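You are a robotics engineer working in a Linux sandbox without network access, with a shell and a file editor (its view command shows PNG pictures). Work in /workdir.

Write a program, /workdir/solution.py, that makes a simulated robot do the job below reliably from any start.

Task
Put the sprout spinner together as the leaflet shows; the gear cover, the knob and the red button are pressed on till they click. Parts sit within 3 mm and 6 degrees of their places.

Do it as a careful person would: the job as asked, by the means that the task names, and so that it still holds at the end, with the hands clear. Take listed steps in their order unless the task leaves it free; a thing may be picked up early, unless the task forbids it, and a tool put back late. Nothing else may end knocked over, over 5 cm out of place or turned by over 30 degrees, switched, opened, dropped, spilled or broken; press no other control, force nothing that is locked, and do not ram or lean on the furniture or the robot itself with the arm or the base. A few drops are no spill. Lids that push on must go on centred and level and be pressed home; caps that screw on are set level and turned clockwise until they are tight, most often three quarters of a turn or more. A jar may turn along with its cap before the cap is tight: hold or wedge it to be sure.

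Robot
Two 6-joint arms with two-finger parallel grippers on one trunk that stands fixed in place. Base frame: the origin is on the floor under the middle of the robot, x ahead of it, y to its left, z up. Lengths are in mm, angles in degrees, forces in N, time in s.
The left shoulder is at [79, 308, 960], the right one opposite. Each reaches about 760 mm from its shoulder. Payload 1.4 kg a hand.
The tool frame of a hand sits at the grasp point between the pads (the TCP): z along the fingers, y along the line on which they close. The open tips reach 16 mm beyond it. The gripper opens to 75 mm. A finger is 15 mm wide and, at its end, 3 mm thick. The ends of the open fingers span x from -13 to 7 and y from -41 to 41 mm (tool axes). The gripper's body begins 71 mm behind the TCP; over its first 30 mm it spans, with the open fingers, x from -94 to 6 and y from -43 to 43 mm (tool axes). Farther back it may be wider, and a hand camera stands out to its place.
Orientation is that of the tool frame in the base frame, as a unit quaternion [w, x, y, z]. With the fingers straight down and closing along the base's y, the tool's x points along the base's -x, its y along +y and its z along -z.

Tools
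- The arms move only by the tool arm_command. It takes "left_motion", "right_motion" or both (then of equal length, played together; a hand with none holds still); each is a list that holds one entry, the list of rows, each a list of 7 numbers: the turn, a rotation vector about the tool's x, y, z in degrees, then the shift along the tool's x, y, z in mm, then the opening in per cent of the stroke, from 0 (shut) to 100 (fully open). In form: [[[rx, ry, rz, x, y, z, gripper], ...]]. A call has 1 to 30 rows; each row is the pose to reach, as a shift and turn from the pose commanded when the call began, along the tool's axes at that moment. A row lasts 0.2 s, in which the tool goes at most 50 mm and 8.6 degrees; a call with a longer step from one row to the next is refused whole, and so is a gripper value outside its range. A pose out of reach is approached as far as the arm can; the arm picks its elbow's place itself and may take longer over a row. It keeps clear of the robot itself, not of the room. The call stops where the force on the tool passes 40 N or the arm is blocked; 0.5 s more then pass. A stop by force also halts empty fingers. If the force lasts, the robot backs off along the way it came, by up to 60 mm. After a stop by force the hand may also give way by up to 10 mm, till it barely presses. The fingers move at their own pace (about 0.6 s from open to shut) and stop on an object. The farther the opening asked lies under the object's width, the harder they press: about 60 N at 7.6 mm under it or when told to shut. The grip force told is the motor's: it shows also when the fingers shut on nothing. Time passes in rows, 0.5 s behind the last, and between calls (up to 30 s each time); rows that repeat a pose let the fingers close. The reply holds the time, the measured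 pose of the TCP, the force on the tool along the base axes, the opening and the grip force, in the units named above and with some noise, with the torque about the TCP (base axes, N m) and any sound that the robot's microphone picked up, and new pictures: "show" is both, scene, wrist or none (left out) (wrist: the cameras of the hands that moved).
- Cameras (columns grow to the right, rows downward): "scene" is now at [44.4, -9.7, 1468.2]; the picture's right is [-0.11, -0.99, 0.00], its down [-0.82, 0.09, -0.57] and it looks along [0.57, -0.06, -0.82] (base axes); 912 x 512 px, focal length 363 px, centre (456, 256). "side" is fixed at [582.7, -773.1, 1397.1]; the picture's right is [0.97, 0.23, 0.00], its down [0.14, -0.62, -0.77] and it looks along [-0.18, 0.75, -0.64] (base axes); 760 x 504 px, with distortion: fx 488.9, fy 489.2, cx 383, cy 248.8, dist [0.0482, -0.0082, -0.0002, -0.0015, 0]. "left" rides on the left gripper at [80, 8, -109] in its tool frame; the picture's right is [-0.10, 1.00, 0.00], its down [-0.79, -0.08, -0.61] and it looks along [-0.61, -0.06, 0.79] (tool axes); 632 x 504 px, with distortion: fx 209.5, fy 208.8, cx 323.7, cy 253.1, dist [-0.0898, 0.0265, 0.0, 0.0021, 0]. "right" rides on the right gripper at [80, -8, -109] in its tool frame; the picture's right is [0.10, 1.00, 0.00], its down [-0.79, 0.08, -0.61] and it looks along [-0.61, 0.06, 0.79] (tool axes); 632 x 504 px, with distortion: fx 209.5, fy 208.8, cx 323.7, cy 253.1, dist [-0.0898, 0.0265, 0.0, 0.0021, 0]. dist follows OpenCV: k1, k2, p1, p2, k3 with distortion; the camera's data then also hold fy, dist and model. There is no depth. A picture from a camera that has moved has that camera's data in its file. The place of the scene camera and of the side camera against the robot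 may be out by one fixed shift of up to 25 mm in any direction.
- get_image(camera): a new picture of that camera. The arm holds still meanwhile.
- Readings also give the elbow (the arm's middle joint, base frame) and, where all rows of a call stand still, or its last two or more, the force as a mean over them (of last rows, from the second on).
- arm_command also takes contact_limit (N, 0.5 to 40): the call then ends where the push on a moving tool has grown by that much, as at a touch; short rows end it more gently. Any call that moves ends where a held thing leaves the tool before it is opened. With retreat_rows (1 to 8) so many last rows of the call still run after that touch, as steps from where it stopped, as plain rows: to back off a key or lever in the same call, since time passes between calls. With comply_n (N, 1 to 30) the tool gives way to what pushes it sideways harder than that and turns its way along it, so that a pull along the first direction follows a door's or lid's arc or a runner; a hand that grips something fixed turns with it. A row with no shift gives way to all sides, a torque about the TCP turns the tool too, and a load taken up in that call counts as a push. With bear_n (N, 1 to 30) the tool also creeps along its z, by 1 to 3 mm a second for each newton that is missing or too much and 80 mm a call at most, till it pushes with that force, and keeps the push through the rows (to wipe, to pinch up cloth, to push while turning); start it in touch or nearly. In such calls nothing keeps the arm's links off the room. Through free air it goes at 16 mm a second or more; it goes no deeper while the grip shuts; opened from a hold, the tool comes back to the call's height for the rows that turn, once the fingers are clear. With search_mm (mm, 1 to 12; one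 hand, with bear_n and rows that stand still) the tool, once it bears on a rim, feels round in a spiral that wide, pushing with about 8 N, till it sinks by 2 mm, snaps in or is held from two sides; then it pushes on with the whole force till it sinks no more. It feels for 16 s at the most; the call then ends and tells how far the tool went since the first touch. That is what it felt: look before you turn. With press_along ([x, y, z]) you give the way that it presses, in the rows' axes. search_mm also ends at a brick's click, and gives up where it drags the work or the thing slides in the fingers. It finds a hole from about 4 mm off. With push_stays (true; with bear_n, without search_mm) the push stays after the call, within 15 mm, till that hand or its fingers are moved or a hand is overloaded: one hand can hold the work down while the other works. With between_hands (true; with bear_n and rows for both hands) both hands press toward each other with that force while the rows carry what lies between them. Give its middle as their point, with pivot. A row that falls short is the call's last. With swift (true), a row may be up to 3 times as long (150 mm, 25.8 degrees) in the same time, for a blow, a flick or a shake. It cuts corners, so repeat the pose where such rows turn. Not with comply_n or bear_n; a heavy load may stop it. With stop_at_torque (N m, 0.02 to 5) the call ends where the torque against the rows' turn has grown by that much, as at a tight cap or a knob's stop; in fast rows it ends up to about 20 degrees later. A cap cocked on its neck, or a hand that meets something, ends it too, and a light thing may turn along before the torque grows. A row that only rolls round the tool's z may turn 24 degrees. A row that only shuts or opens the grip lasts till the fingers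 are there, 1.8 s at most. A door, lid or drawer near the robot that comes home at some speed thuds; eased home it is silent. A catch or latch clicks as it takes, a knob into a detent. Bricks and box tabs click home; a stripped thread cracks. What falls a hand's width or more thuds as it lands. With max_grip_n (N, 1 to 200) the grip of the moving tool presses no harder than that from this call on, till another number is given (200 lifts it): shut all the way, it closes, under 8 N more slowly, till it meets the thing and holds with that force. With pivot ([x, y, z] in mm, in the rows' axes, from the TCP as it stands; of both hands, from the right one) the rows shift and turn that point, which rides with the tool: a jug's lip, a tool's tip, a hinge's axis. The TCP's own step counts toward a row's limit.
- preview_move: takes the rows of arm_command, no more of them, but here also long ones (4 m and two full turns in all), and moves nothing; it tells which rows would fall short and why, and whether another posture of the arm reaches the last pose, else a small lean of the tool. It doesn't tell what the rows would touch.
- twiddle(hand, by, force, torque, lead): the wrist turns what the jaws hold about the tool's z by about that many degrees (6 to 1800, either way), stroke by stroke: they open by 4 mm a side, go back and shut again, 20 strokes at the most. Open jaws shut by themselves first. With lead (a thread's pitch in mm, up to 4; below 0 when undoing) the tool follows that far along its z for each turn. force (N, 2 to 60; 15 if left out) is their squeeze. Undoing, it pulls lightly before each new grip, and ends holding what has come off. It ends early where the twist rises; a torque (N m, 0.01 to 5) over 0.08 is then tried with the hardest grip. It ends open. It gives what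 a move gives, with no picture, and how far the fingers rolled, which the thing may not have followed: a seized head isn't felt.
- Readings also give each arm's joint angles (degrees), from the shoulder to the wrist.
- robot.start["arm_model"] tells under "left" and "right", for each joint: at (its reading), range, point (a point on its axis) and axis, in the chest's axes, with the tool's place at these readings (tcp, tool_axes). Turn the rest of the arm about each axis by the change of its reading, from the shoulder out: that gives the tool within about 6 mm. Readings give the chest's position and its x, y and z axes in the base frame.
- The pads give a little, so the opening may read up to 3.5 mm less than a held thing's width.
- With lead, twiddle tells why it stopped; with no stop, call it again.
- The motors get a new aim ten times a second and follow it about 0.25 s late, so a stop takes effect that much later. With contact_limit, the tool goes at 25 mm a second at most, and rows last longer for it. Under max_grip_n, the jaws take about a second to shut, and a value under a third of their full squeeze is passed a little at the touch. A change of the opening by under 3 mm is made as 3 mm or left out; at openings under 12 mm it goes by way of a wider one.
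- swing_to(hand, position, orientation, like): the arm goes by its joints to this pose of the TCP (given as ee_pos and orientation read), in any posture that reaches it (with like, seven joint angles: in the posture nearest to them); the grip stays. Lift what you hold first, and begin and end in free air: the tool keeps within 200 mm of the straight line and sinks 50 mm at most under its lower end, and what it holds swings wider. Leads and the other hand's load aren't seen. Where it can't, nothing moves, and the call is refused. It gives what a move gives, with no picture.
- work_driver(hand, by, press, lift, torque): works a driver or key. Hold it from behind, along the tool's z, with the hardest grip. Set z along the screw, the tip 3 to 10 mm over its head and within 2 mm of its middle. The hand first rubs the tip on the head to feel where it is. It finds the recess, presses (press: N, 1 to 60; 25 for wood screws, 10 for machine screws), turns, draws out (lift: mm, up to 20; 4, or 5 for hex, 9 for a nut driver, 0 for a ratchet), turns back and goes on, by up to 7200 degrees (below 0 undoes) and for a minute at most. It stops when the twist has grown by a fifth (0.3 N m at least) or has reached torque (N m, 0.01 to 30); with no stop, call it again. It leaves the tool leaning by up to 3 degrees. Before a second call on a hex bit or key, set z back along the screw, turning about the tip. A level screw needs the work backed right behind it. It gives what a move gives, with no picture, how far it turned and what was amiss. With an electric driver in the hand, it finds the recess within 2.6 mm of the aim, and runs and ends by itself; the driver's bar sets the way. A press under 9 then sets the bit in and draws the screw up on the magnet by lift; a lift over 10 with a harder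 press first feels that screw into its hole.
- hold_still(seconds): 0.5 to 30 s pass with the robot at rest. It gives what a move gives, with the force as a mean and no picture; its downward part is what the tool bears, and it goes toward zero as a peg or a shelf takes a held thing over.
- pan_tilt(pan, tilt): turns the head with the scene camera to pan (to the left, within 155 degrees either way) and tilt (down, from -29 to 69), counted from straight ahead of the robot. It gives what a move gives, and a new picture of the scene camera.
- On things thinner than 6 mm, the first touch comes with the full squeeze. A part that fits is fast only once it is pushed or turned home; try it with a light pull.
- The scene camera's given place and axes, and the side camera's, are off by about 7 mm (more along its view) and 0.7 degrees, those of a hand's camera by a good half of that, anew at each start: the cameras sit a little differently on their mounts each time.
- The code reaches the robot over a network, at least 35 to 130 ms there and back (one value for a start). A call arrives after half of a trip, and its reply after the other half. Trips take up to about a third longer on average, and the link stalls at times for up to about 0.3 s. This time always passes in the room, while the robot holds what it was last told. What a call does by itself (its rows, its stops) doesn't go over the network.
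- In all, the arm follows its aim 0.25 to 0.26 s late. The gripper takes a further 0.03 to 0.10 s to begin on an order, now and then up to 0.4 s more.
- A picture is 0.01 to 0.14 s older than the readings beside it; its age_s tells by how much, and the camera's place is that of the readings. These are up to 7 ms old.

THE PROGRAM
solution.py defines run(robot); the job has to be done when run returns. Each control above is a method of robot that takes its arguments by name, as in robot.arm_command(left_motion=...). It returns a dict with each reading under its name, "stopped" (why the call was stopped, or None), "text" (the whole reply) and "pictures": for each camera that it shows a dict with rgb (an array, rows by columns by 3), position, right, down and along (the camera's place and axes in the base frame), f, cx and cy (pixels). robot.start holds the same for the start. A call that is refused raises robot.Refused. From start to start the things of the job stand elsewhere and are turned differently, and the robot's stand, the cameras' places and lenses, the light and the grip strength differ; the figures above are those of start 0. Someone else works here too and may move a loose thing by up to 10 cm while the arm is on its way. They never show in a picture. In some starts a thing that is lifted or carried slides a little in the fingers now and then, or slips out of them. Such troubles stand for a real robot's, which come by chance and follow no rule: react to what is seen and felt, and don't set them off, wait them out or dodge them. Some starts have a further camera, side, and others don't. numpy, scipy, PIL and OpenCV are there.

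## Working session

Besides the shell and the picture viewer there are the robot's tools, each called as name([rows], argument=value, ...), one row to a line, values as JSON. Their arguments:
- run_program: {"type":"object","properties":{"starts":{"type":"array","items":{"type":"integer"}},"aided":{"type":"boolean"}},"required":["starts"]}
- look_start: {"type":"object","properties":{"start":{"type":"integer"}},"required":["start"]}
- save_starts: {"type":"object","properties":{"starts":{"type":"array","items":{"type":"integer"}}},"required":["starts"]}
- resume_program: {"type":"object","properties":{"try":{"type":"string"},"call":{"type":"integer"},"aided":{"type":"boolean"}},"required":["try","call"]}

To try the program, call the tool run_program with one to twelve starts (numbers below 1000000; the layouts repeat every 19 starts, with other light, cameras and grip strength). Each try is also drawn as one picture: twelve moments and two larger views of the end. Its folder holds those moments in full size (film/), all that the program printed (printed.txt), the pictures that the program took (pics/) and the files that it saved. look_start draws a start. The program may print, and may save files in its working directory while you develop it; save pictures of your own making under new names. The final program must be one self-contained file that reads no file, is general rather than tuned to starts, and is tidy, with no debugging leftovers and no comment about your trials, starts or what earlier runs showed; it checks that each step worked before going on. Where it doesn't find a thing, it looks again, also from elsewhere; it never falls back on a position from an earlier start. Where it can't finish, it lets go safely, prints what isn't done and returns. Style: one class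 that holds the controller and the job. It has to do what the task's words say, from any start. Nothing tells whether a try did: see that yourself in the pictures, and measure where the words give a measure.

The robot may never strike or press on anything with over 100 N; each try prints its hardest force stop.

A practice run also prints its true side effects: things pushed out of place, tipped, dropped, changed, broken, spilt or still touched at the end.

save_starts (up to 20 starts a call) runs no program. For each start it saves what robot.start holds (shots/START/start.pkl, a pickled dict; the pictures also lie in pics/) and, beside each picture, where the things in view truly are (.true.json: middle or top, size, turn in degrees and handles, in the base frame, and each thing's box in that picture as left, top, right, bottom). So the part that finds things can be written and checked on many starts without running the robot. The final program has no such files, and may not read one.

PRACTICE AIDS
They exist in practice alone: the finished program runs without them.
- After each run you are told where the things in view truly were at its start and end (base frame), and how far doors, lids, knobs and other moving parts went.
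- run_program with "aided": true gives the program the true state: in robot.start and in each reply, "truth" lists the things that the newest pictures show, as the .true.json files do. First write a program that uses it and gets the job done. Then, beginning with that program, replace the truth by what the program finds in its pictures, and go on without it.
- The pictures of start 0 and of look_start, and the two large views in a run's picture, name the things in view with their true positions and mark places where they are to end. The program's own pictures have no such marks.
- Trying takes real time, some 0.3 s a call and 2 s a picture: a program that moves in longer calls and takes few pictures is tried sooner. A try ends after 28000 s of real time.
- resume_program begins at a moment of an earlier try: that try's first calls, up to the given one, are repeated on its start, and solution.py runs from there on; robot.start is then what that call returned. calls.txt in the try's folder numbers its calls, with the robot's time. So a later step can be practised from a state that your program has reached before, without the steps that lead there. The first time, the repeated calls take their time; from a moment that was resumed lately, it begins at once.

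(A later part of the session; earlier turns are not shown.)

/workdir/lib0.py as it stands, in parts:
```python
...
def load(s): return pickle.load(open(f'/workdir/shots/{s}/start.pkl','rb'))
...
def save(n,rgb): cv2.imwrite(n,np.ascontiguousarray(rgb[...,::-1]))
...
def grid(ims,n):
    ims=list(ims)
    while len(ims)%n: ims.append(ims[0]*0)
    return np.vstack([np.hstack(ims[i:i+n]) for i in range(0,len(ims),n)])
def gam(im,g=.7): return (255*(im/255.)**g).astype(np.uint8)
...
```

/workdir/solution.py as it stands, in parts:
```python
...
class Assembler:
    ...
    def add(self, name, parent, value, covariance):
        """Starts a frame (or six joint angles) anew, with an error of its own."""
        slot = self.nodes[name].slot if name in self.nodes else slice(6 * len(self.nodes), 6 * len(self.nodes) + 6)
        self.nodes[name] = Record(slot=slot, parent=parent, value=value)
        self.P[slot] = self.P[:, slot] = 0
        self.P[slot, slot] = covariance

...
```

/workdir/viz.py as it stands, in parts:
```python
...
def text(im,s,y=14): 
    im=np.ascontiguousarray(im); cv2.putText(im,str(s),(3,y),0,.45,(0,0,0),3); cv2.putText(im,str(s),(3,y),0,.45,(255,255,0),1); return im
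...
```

run_program(starts=[123,124,125,126,127,128,129,130,131,132])

```text
start 123: the program ran to its end; ended at 1054 s after 401 calls; force stops 0; side effects: none; picture: runs/033_start123/film.png
truly, at the start (base frame, mm): spinner bowl middle [574.0, -80.0, 799.0], turned -90.0 degrees; spinner basket middle [594.0, 110.0, 783.0], turned -90.0 degrees; drive plate middle [490.0, 312.0, 765.0], turned -25.0 degrees; spinner lid middle [579.0, -315.0, 763.0], turned -90.0 degrees; small gear middle [377.0, -238.0, 766.0], turned -143.0 degrees; large gear middle [455.0, -284.0, 771.0], turned 113.0 degrees; spinner crank middle [416.0, -440.0, 767.0], turned -163.0 degrees; gear cover middle [394.0, -19.0, 763.0], turned -95.0 degrees; crank knob middle [410.0, -511.0, 753.0], turned 149.0 degrees; brake button middle [605.0, 211.0, 763.0], turned -71.0 degrees; door lever middle [239.0, 572.0, 1021.0], turned to -0.0 degrees (shut 0.0, open 40.0); door middle [-50.0, 572.0, 999.0], turned to 0.0 degrees (shut 0.0, open 100.0); spinner board middle [524.0, -80.0, 755.0], turned -90.0 degrees
truly, at the end (base frame, mm): spinner bowl middle [443.0, -1.0, 799.0], turned -73.0 degrees; spinner basket middle [443.0, -2.0, 790.0], turned -175.0 degrees; spinner lid middle [443.0, -1.0, 839.0], turned -73.0 degrees; small gear middle [443.0, -1.0, 833.0], turned -161.0 degrees; large gear middle [452.0, -32.0, 851.0], turned 15.0 degrees; spinner crank middle [447.0, -11.0, 866.0], turned 105.0 degrees; gear cover middle [449.0, -22.0, 844.0], turned -73.0 degrees; crank knob middle [441.0, 12.0, 876.0], turned -115.0 degrees; brake button middle [429.0, 44.0, 844.0], turned -165.0 degrees; door lever middle [239.0, 572.0, 1021.0], turned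 to -0.0 degrees (shut 0.0, open 40.0)
truly, parts that move: door lever turns from 0 (shut) to 40 (open) degrees: -0 at the start, -0 to -0 on the way, -0 at the end; door turns from 0 (shut) to 100 (open) degrees: 0 at the start, 0 to 0 on the way, 0 at the end

start 124: the program ran to its end; ended at 1381 s after 538 calls; force stops 0; side effects: none; picture: runs/033_start124/film.png
truly, at the start (base frame, mm): spinner bowl middle [572.0, 27.0, 799.0], turned -80.0 degrees; spinner basket middle [644.0, 210.0, 783.0], turned -90.0 degrees; drive plate middle [475.0, 343.0, 765.0], turned 13.0 degrees; spinner lid middle [629.0, -215.0, 763.0], turned -90.0 degrees; small gear middle [447.0, -100.0, 766.0], turned -14.0 degrees; large gear middle [486.0, -250.0, 771.0], turned -60.0 degrees; spinner crank middle [556.0, -356.0, 767.0], turned -9.0 degrees; gear cover middle [470.0, 206.0, 763.0], turned 85.0 degrees; crank knob middle [464.0, -371.0, 769.0], turned -2.0 degrees; brake button middle [660.0, 387.0, 763.0], turned 44.0 degrees; door lever middle [289.0, 672.0, 1021.0], turned to -0.0 degrees (shut 0.0, open 40.0); door middle [0.0, 672.0, 999.0], turned to 0.0 degrees (shut 0.0, open 100.0); spinner board middle [574.0, 20.0, 755.0], turned -90.0 degrees
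truly, at the end (base frame, mm): spinner bowl middle [539.0, 38.0, 799.0], turned -32.0 degrees; spinner basket middle [539.0, 38.0, 790.0], turned -78.0 degrees; drive plate middle [539.0, 39.0, 820.0], turned -129.0 degrees; spinner lid middle [539.0, 38.0, 839.0], turned -32.0 degrees; small gear middle [539.0, 39.0, 833.0], turned -32.0 degrees; large gear middle [567.0, 21.0, 851.0], turned -119.0 degrees; spinner crank middle [548.0, 31.0, 866.0], turned 150.0 degrees; gear cover middle [558.0, 26.0, 844.0], turned -32.0 degrees; crank knob middle [526.0, 43.0, 876.0], turned 61.0 degrees; brake button middle [500.0, 63.0, 844.0], turned 0.0 degrees; door lever middle [289.0, 672.0, 1021.0], turned to -0.0 degrees (shut 0.0, open 40.0); checked napkin middle [620.0, -492.0, 761.0], its own corners [[627.0, -447.0, 741.0], [517.0, -470.0, 742.0], [645.0, -500.0, 780.0], [709.0, -546.0, 741.0]], 27% lying open
truly, parts that move: door lever turns from 0 (shut) to 40 (open) degrees: -0 at the start, -0 to -0 on the way, -0 at the end; door turns from 0 (shut) to 100 (open) degrees: 0 at the start, 0 to 0 on the way, 0 at the end
the bowl has been moved
the right arm was stopped: stopped in row 5 (right hand): the held thing left the tool; the commanded pose is now the measured one

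start 125: the program ran to its end; ended at 1213 s after 486 calls; force stops 0; side effects: none; picture: runs/033_start125/film.png
truly, at the start (base frame, mm): spinner bowl middle [624.0, 20.0, 799.0], turned -90.0 degrees; spinner basket middle [602.0, 205.0, 783.0], turned 10.0 degrees; drive plate middle [527.0, 386.0, 765.0], turned -49.0 degrees; spinner lid middle [629.0, -215.0, 763.0], turned -90.0 degrees; small gear middle [459.0, -20.0, 766.0], turned -116.0 degrees; large gear middle [508.0, -182.0, 771.0], turned -134.0 degrees; spinner crank middle [477.0, -243.0, 767.0], turned -5.0 degrees; gear cover middle [467.0, 86.0, 763.0], turned -18.0 degrees; crank knob middle [461.0, -414.0, 753.0], turned -58.0 degrees; brake button middle [657.0, 331.0, 763.0], turned 45.0 degrees; door lever middle [289.0, 672.0, 1021.0], turned to -0.0 degrees (shut 0.0, open 40.0); door middle [0.0, 672.0, 999.0], turned to 0.0 degrees (shut 0.0, open 100.0); spinner board middle [574.0, 20.0, 755.0], turned -90.0 degrees
truly, at the end (base frame, mm): spinner bowl middle [492.0, 0.0, 799.0], turned -30.0 degrees; spinner basket middle [493.0, -1.0, 790.0], turned -55.0 degrees; drive plate middle [493.0, 0.0, 820.0], turned -123.0 degrees; spinner lid middle [493.0, 0.0, 839.0], turned -30.0 degrees; small gear middle [493.0, 0.0, 834.0], turned -26.0 degrees; large gear middle [520.0, -17.0, 851.0], turned -119.0 degrees; spinner crank middle [501.0, -6.0, 866.0], turned 150.0 degrees; gear cover middle [512.0, -11.0, 844.0], turned -29.0 degrees; crank knob middle [480.0, 5.0, 876.0], turned 32.0 degrees; brake button middle [452.0, 24.0, 844.0], turned 10.0 degrees; door lever middle [289.0, 672.0, 1021.0], turned to -0.0 degrees (shut 0.0, open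 40.0); checked napkin middle [620.0, -492.0, 761.0], its own corners [[627.0, -447.0, 741.0], [517.0, -470.0, 742.0], [645.0, -500.0, 780.0], [709.0, -546.0, 741.0]], 27% lying open
truly, parts that move: door lever turns from 0 (shut) to 40 (open) degrees: -0 at the start, -0 to -0 on the way, -0 at the end; door turns from 0 (shut) to 100 (open) degrees: 0 at the start, 0 to 0 on the way, 0 at the end
the small gear cannot get to its place in this grip

start 126: the program ran to its end; ended at 1073 s after 427 calls; force stops 0; side effects: none; picture: runs/033_start126/film.png
truly, at the start (base frame, mm): spinner bowl middle [549.0, -76.0, 799.0], turned 19.0 degrees; spinner basket middle [594.0, 110.0, 783.0], turned -90.0 degrees; drive plate middle [474.0, 341.0, 761.0], turned 146.0 degrees; spinner lid middle [579.0, -315.0, 763.0], turned -90.0 degrees; small gear middle [391.0, -205.0, 766.0], turned 78.0 degrees; large gear middle [439.0, -280.0, 771.0], turned -90.0 degrees; spinner crank middle [528.0, -470.0, 767.0], turned 65.0 degrees; gear cover middle [406.0, 91.0, 763.0], turned -17.0 degrees; crank knob middle [447.0, -513.0, 753.0], turned 2.0 degrees; brake button middle [612.0, 205.0, 763.0], turned -121.0 degrees; door lever middle [239.0, 572.0, 1021.0], turned to -0.0 degrees (shut 0.0, open 40.0); spinner board middle [524.0, -80.0, 755.0], turned -90.0 degrees; door middle [-50.0, 572.0, 999.0], turned to 0.0 degrees (shut 0.0, open 100.0)
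truly, at the end (base frame, mm): spinner bowl middle [457.0, -2.0, 799.0], turned 0.0 degrees; spinner basket middle [457.0, -2.0, 790.0], turned -153.0 degrees; drive plate middle [457.0, -2.0, 820.0], turned -91.0 degrees; spinner lid middle [457.0, -2.0, 839.0], turned 0.0 degrees; small gear middle [457.0, -2.0, 833.0], turned 5.0 degrees; large gear middle [489.0, -2.0, 851.0], turned -2.0 degrees; spinner crank middle [467.0, -1.0, 866.0], turned 178.0 degrees; gear cover middle [479.0, -2.0, 844.0], turned 0.0 degrees; crank knob middle [443.0, 0.0, 876.0], turned 152.0 degrees; brake button middle [410.0, -2.0, 844.0], turned -156.0 degrees; door lever middle [239.0, 572.0, 1021.0], turned to -0.0 degrees (shut 0.0, open 40.0)
truly, parts that move: door lever turns from 0 (shut) to 40 (open) degrees: -0 at the start, -0 to -0 on the way, -0 at the end; door turns from 0 (shut) to 100 (open) degrees: 0 at the start, 0 to 0 on the way, 0 at the end
the left arm was stopped: stopped in row 7 (left hand): the held thing left the tool; the commanded pose is now the measured one

start 127: the program ran to its end; ended at 1134 s after 446 calls; force stops 0; side effects: none; picture: runs/033_start127/film.png
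truly, at the start (base frame, mm): spinner bowl middle [624.0, 20.0, 799.0], turned -90.0 degrees; spinner basket middle [644.0, 210.0, 783.0], turned -90.0 degrees; drive plate middle [531.0, 406.0, 765.0], turned -7.0 degrees; spinner lid middle [629.0, -215.0, 763.0], turned -90.0 degrees; small gear middle [439.0, -398.0, 750.0], turned -149.0 degrees; large gear middle [457.0, -185.0, 771.0], turned 19.0 degrees; spinner crank middle [472.0, -272.0, 767.0], turned 25.0 degrees; gear cover middle [478.0, -36.0, 763.0], turned -14.0 degrees; crank knob middle [531.0, -347.0, 769.0], turned 51.0 degrees; brake button middle [695.0, 308.0, 763.0], turned 82.0 degrees; door lever middle [289.0, 672.0, 1021.0], turned to -0.0 degrees (shut 0.0, open 40.0); door middle [0.0, 672.0, 999.0], turned to 0.0 degrees (shut 0.0, open 100.0)
truly, at the end (base frame, mm): spinner bowl middle [484.0, -13.0, 799.0], turned -46.0 degrees; spinner basket middle [484.0, -14.0, 790.0], turned -168.0 degrees; drive plate middle [485.0, -13.0, 820.0], turned -48.0 degrees; spinner lid middle [484.0, -13.0, 839.0], turned -46.0 degrees; small gear middle [485.0, -13.0, 833.0], turned -41.0 degrees; large gear middle [507.0, -37.0, 851.0], turned 45.0 degrees; spinner crank middle [492.0, -21.0, 866.0], turned 135.0 degrees; gear cover middle [500.0, -29.0, 844.0], turned -45.0 degrees; crank knob middle [475.0, -4.0, 876.0], turned 135.0 degrees; brake button middle [451.0, 20.0, 844.0], turned 50.0 degrees; door lever middle [289.0, 672.0, 1021.0], turned to -0.0 degrees (shut 0.0, open 40.0); checked napkin middle [620.0, -492.0, 761.0], its own corners [[627.0, -447.0, 741.0], [517.0, -470.0, 742.0], [645.0, -500.0, 780.0], [709.0, -546.0, 741.0]], 27% lying open
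truly, parts that move: door lever turns from 0 (shut) to 40 (open) degrees: -0 at the start, -0 to -0 on the way, -0 at the end; door turns from 0 (shut) to 100 (open) degrees: 0 at the start, 0 to 0 on the way, 0 at the end

start 128: the program ran to its end; ended at 1104 s after 434 calls; force stops 0; side effects: none; picture: runs/033_start128/film.png
truly, at the start (base frame, mm): spinner bowl middle [521.0, 64.0, 799.0], turned -90.0 degrees; spinner basket middle [542.0, 254.0, 783.0], turned -90.0 degrees; drive plate middle [394.0, 424.0, 765.0], turned -7.0 degrees; spinner lid middle [525.0, -171.0, 763.0], turned -90.0 degrees; small gear middle [333.0, -186.0, 766.0], turned 136.0 degrees; large gear middle [512.0, -322.0, 771.0], turned 87.0 degrees; spinner crank middle [417.0, -214.0, 767.0], turned -96.0 degrees; gear cover middle [378.0, 221.0, 763.0], turned -50.0 degrees; crank knob middle [425.0, -291.0, 769.0], turned 3.0 degrees; brake button middle [557.0, 344.0, 763.0], turned -47.0 degrees; door lever middle [189.0, 722.0, 1021.0], turned to -0.0 degrees (shut 0.0, open 40.0); checked napkin middle [520.0, -442.0, 761.0], its own corners [[527.0, -397.0, 741.0], [417.0, -420.0, 742.0], [545.0, -450.0, 780.0], [609.0, -496.0, 741.0]], 27% lying open
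truly, at the end (base frame, mm): spinner bowl middle [440.0, 10.0, 799.0], turned -120.0 degrees; spinner basket middle [440.0, 10.0, 790.0], turned -71.0 degrees; drive plate middle [440.0, 10.0, 820.0], turned -106.0 degrees; spinner lid middle [440.0, 10.0, 839.0], turned 60.0 degrees; small gear middle [440.0, 9.0, 834.0], turned 157.0 degrees; large gear middle [456.0, 37.0, 851.0], turned 150.0 degrees; spinner crank middle [445.0, 18.0, 866.0], turned -119.0 degrees; gear cover middle [451.0, 29.0, 844.0], turned 61.0 degrees; crank knob middle [434.0, -4.0, 876.0], turned 108.0 degrees; brake button middle [417.0, -31.0, 844.0], turned 59.0 degrees; checked napkin middle [520.0, -442.0, 761.0], its own corners [[527.0, -397.0, 741.0], [417.0, -420.0, 742.0], [545.0, -450.0, 780.0], [609.0, -496.0, 741.0]], 27% lying open; door lever middle [189.0, 722.0, 1021.0], turned to -0.0 degrees (shut 0.0, open 40.0)
truly, parts that move: door lever turns from 0 (shut) to 40 (open) degrees: -0 at the start, -0 to -0 on the way, -0 at the end
the fingers did not close on the lid

start 129: the program ran to its end; ended at 1120 s after 438 calls; force stops 0; side effects: none; picture: runs/033_start129/film.png
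truly, at the start (base frame, mm): spinner bowl middle [524.0, 20.0, 799.0], turned -90.0 degrees; spinner basket middle [544.0, 210.0, 783.0], turned -90.0 degrees; drive plate middle [470.0, 435.0, 762.0], turned 97.0 degrees; spinner lid middle [521.0, -273.0, 763.0], turned 99.0 degrees; small gear middle [352.0, 136.0, 766.0], turned -46.0 degrees; large gear middle [383.0, -439.0, 755.0], turned -94.0 degrees; spinner crank middle [389.0, -271.0, 767.0], turned -90.0 degrees; gear cover middle [379.0, 33.0, 763.0], turned -142.0 degrees; crank knob middle [365.0, -359.0, 769.0], turned 134.0 degrees; brake button middle [362.0, 330.0, 763.0], turned 55.0 degrees; spinner board middle [474.0, 20.0, 755.0], turned -90.0 degrees
truly, at the end (base frame, mm): spinner bowl middle [442.0, 1.0, 799.0], turned -45.0 degrees; spinner basket middle [443.0, 0.0, 790.0], turned -103.0 degrees; drive plate middle [443.0, 1.0, 820.0], turned -42.0 degrees; spinner lid middle [442.0, 0.0, 839.0], turned -45.0 degrees; small gear middle [443.0, 1.0, 833.0], turned 55.0 degrees; large gear middle [466.0, -23.0, 851.0], turned -44.0 degrees; spinner crank middle [450.0, -7.0, 866.0], turned 135.0 degrees; gear cover middle [458.0, -15.0, 844.0], turned -44.0 degrees; crank knob middle [433.0, 10.0, 876.0], turned -113.0 degrees; brake button middle [409.0, 33.0, 844.0], turned 84.0 degrees; door lever middle [189.0, 672.0, 1021.0], turned to -0.0 degrees (shut 0.0, open 40.0); checked napkin middle [528.0, -495.0, 758.0], its own corners [[525.0, -436.0, 741.0], [418.0, -461.0, 746.0], [540.0, -497.0, 771.0], [609.0, -546.0, 741.0]], 28% lying open
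truly, parts that move: door lever turns from 0 (shut) to 40 (open) degrees: -0 at the start, -0 to -0 on the way, -0 at the end
the left arm was stopped: stopped in row 5 (left hand): the held thing left the tool; the commanded pose is now the measured one

start 130: the program ran to its end; ended at 1122 s after 445 calls; force stops 0; side effects: none; picture: runs/033_start130/film.png
truly, at the start (base frame, mm): spinner bowl middle [524.0, -30.0, 799.0], turned -90.0 degrees; spinner basket middle [544.0, 160.0, 783.0], turned -90.0 degrees; drive plate middle [473.0, 376.0, 764.0], turned 138.0 degrees; spinner lid middle [527.0, -317.0, 763.0], turned 87.0 degrees; small gear middle [574.0, -169.0, 766.0], turned 81.0 degrees; large gear middle [377.0, -419.0, 771.0], turned -61.0 degrees; spinner crank middle [417.0, -325.0, 767.0], turned -96.0 degrees; gear cover middle [354.0, 48.0, 763.0], turned -151.0 degrees; crank knob middle [373.0, -286.0, 769.0], turned 82.0 degrees; brake button middle [450.0, 257.0, 763.0], turned 22.0 degrees; door lever middle [189.0, 622.0, 1021.0], turned to -0.0 degrees (shut 0.0, open 40.0); checked napkin middle [520.0, -542.0, 761.0], its own corners [[527.0, -497.0, 741.0], [417.0, -520.0, 742.0], [545.0, -550.0, 780.0], [609.0, -596.0, 741.0]], 27% lying open; door middle [-100.0, 622.0, 999.0], turned to 0.0 degrees (shut 0.0, open 100.0)
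truly, at the end (base frame, mm): spinner bowl middle [442.0, 2.0, 799.0], turned -47.0 degrees; spinner basket middle [443.0, 1.0, 790.0], turned 133.0 degrees; drive plate middle [443.0, 1.0, 820.0], turned 42.0 degrees; spinner lid middle [443.0, 1.0, 839.0], turned -47.0 degrees; small gear middle [443.0, 1.0, 833.0], turned 125.0 degrees; large gear middle [465.0, -23.0, 851.0], turned -139.0 degrees; spinner crank middle [450.0, -6.0, 866.0], turned 131.0 degrees; gear cover middle [458.0, -15.0, 844.0], turned -47.0 degrees; crank knob middle [434.0, 12.0, 876.0], turned 81.0 degrees; brake button middle [411.0, 36.0, 844.0], turned 53.0 degrees; door lever middle [189.0, 622.0, 1021.0], turned to -0.0 degrees (shut 0.0, open 40.0); checked napkin middle [520.0, -542.0, 761.0], its own corners [[527.0, -497.0, 741.0], [417.0, -520.0, 742.0], [545.0, -550.0, 780.0], [609.0, -596.0, 741.0]], 27% lying open
truly, parts that move: door lever turns from 0 (shut) to 40 (open) degrees: -0 at the start, -0 to -0 on the way, -0 at the end; door turns from 0 (shut) to 100 (open) degrees: 0 at the start, 0 to 0 on the way, 0 at the end

start 131: the program ran to its end; ended at 1315 s after 508 calls; force stops 0; side effects: none; picture: runs/033_start131/film.png
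truly, at the start (base frame, mm): spinner bowl middle [624.0, 20.0, 799.0], turned -90.0 degrees; spinner basket middle [644.0, 210.0, 783.0], turned -90.0 degrees; drive plate middle [494.0, 429.0, 763.0], turned -178.0 degrees; spinner lid middle [629.0, -215.0, 763.0], turned -90.0 degrees; small gear middle [484.0, -78.0, 766.0], turned 155.0 degrees; large gear middle [484.0, -230.0, 771.0], turned 9.0 degrees; spinner crank middle [516.0, -411.0, 749.0], turned -11.0 degrees; gear cover middle [474.0, 128.0, 763.0], turned -145.0 degrees; crank knob middle [521.0, -314.0, 769.0], turned 9.0 degrees; brake button middle [658.0, 378.0, 763.0], turned -22.0 degrees; door lever middle [289.0, 672.0, 1021.0], turned to -0.0 degrees (shut 0.0, open 40.0); door middle [0.0, 672.0, 999.0], turned to 0.0 degrees (shut 0.0, open 100.0); spinner board middle [574.0, 20.0, 755.0], turned -90.0 degrees
truly, at the end (base frame, mm): spinner bowl middle [483.0, 3.0, 799.0], turned -73.0 degrees; spinner basket middle [483.0, 3.0, 790.0], turned -160.0 degrees; drive plate middle [482.0, 3.0, 820.0], turned 113.0 degrees; spinner lid middle [483.0, 3.0, 839.0], turned -73.0 degrees; small gear middle [482.0, 3.0, 833.0], turned 106.0 degrees; large gear middle [493.0, -28.0, 851.0], turned 14.0 degrees; spinner crank middle [487.0, -7.0, 866.0], turned 105.0 degrees; gear cover middle [489.0, -18.0, 844.0], turned -73.0 degrees; crank knob middle [480.0, 16.0, 876.0], turned 32.0 degrees; brake button middle [469.0, 48.0, 844.0], turned -49.0 degrees; door lever middle [289.0, 672.0, 1021.0], turned to -0.0 degrees (shut 0.0, open 40.0); checked napkin middle [620.0, -490.0, 758.0], its own corners [[626.0, -446.0, 741.0], [520.0, -468.0, 743.0], [644.0, -499.0, 778.0],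 [709.0, -546.0, 741.0]], 27% lying open
truly, parts that move: door lever turns from 0 (shut) to 40 (open) degrees: -0 at the start, -0 to -0 on the way, -0 at the end; door turns from 0 (shut) to 100 (open) degrees: 0 at the start, 0 to 0 on the way, 0 at the end

start 132: the program ran to its end; ended at 966 s after 372 calls; force stops 0; side effects: none; picture: runs/033_start132/film.png
truly, at the start (base frame, mm): spinner bowl middle [526.0, 49.0, 799.0], turned -90.0 degrees; spinner basket middle [545.0, 240.0, 783.0], turned -90.0 degrees; drive plate middle [447.0, 443.0, 765.0], turned 10.0 degrees; spinner lid middle [532.0, -186.0, 763.0], turned -90.0 degrees; small gear middle [329.0, 172.0, 766.0], turned -21.0 degrees; large gear middle [363.0, -192.0, 771.0], turned 179.0 degrees; spinner crank middle [502.0, -321.0, 767.0], turned 177.0 degrees; gear cover middle [379.0, 258.0, 763.0], turned 19.0 degrees; crank knob middle [389.0, -367.0, 751.0], turned -177.0 degrees; brake button middle [452.0, 336.0, 763.0], turned 97.0 degrees; spinner board middle [476.0, 49.0, 755.0], turned -90.0 degrees; checked napkin middle [520.0, -442.0, 761.0], its own corners [[527.0, -397.0, 741.0], [417.0, -420.0, 742.0], [545.0, -450.0, 780.0], [609.0, -496.0, 741.0]], 27% lying open
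truly, at the end (base frame, mm): spinner bowl middle [443.0, -7.0, 799.0], turned -44.0 degrees; spinner basket middle [443.0, -7.0, 790.0], turned -73.0 degrees; drive plate middle [443.0, -6.0, 820.0], turned -46.0 degrees; spinner lid middle [443.0, -7.0, 839.0], turned -44.0 degrees; small gear middle [443.0, -6.0, 833.0], turned 50.0 degrees; large gear middle [466.0, -30.0, 851.0], turned 137.0 degrees; spinner crank middle [450.0, -15.0, 866.0], turned 137.0 degrees; gear cover middle [459.0, -22.0, 844.0], turned -44.0 degrees; crank knob middle [432.0, 2.0, 876.0], turned 74.0 degrees; brake button middle [410.0, 26.0, 844.0], turned 128.0 degrees; checked napkin middle [520.0, -442.0, 761.0], its own corners [[527.0, -397.0, 741.0], [417.0, -420.0, 742.0], [545.0, -450.0, 780.0], [609.0, -496.0, 741.0]], 27% lying open; door lever middle [189.0, 722.0, 1021.0], turned to -0.0 degrees (shut 0.0, open 40.0)
truly, parts that move: door lever turns from 0 (shut) to 40 (open) degrees: -0 at the start, -0 to -0 on the way, -0 at the end
```

```bash
cd /workdir; cat > t67.py <<'EOF'
import sys,cv2,numpy as np,glob
from lib0 import save,grid,gam
from viz import text
folder=sys.argv[1]; lo,hi,k=map(int,sys.argv[2:5]); ims=[]
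fs=sorted(f for f in glob.glob(f'runs/{folder}/pics/*.png') if 'scene' not in f and 'side' not in f and lo<=int(f.split('/')[-1][:3])<=hi)
for f in [fs[int(i)] for i in np.linspace(0,len(fs)-1,min(k,len(fs)))]:
    im=cv2.imread(f)[...,::-1]; ims.append(text(cv2.resize(gam(im[60:400,150:490].astype(np.float32),.7),(250,250))[::-1,::-1],f.split('/')[-1]))
save(sys.argv[5],grid(ims,5))
EOF
python t67.py 033_start123 95 250 20 v/a.png
python - <<'EOF'
import cv2,numpy as np,glob
ims=[]
for s in range(123,133):
    f=sorted(glob.glob(f'/workdir/runs/033_start{s}/pics/*_right.png')+glob.glob(f'/workdir/runs/033_start{s}/pics/*_left.png'),key=lambda f:f.split('/')[-1])[-1]
    im=cv2.resize(cv2.imread(f)[40:400,140:500],(300,300))[::-1,::-1].copy(); cv2.putText(im,str(s)+' '+f.split('/')[-1],(3,14),0,.45,(0,255,255),1); ims.append(im)
cv2.imwrite('/workdir/v/b.png',np.vstack([np.hstack(ims[:5]),np.hstack(ims[5:])]))
EOF
```

```text
(no output)
```

View /workdir/v/a.png

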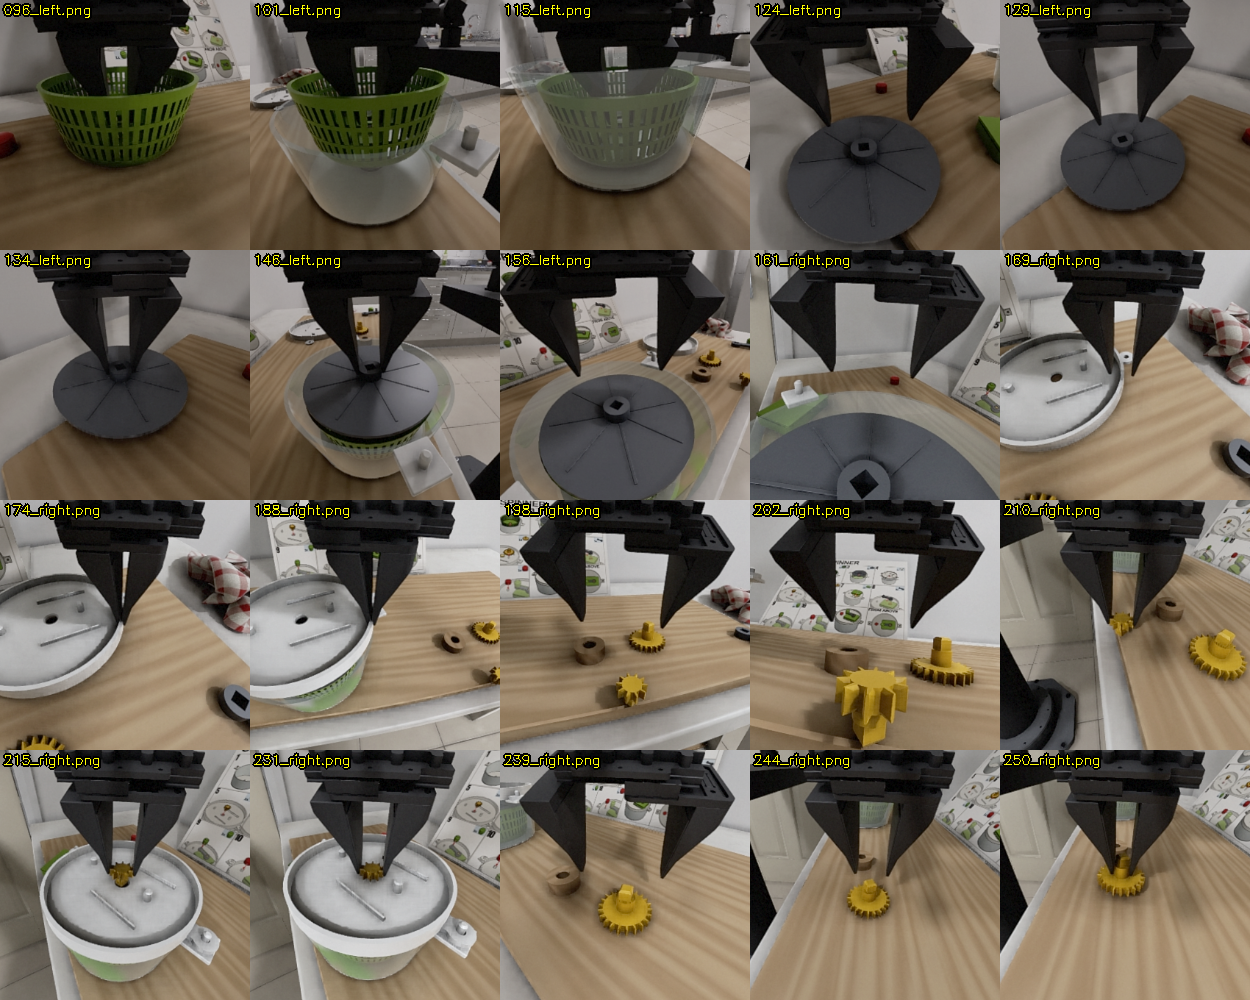

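View /workdir/v/b.png

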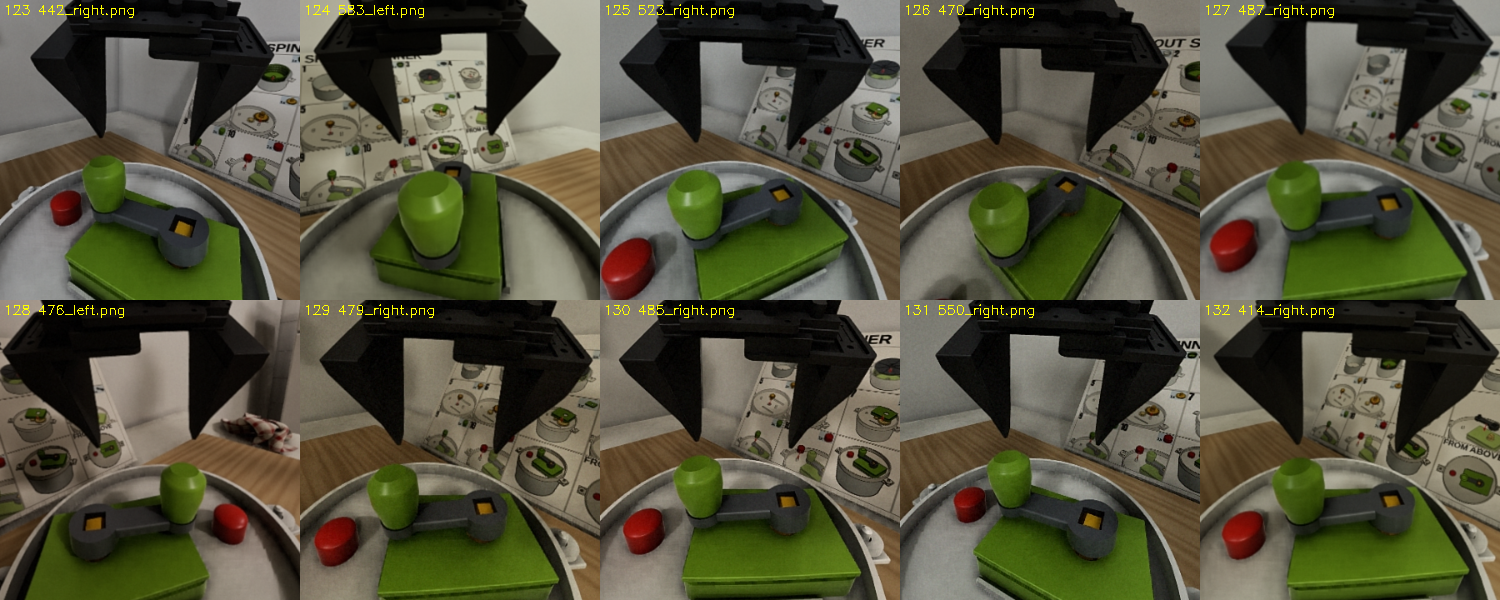

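```bash
cd /workdir && for s in 15 17; do python - $s <<'EOF'
import sys,glob,json
s=sys.argv[1]
seen=set()
for f in glob.glob(f'/workdir/shots/{s}/**/*.true.json',recursive=True):
    d=json.load(open(f)); things=d if isinstance(d,list) else next(v for v in d.values() if isinstance(v,list))
    for t in things:
        if 'napkin' in t.get('name',''): seen.add(json.dumps({k:v for k,v in t.items() if k!='box'}))
print(s,seen)
EOF
done; for s in 123 132; do cmp solution.py runs/033_start$s/solution.py && echo "same as tried ($s)"; done; grep -c "^class " solution.py; grep -n "^class " solution.py; grep -n -i -E "trial|start [0-9]|run [0-9]|debug|truth" solution.py
```

```text
15 set()
17 {'{"name": "checked napkin", "centre": [620.0, -492.0, 761.0], "corners": [[655.0, -593.0, 741.0], [745.0, -541.0, 743.0], [542.0, -422.0, 742.0], [517.0, -470.0, 742.0]], "top_z": 801.0, "own_corners": [[627.0, -447.0, 741.0], [517.0, -470.0, 742.0], [645.0, -500.0, 780.0], [709.0, -546.0, 741.0]], "lies_open": 0.27}'}
same as tried (123)
same as tried (132)
2
851:class Mishap(Exception):
855:class Assembler:
1419:        def trial(T, covariance):
1425:        merit, T = max((trial(*turned(T)) for T in self.guesses(views, name, point)), key=itemgetter(0), default=(0, None))
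1428:                merit, T = max((merit, T), *(trial(*guess) for guess in self.lookalikes(name, T)), key=itemgetter(0))
```

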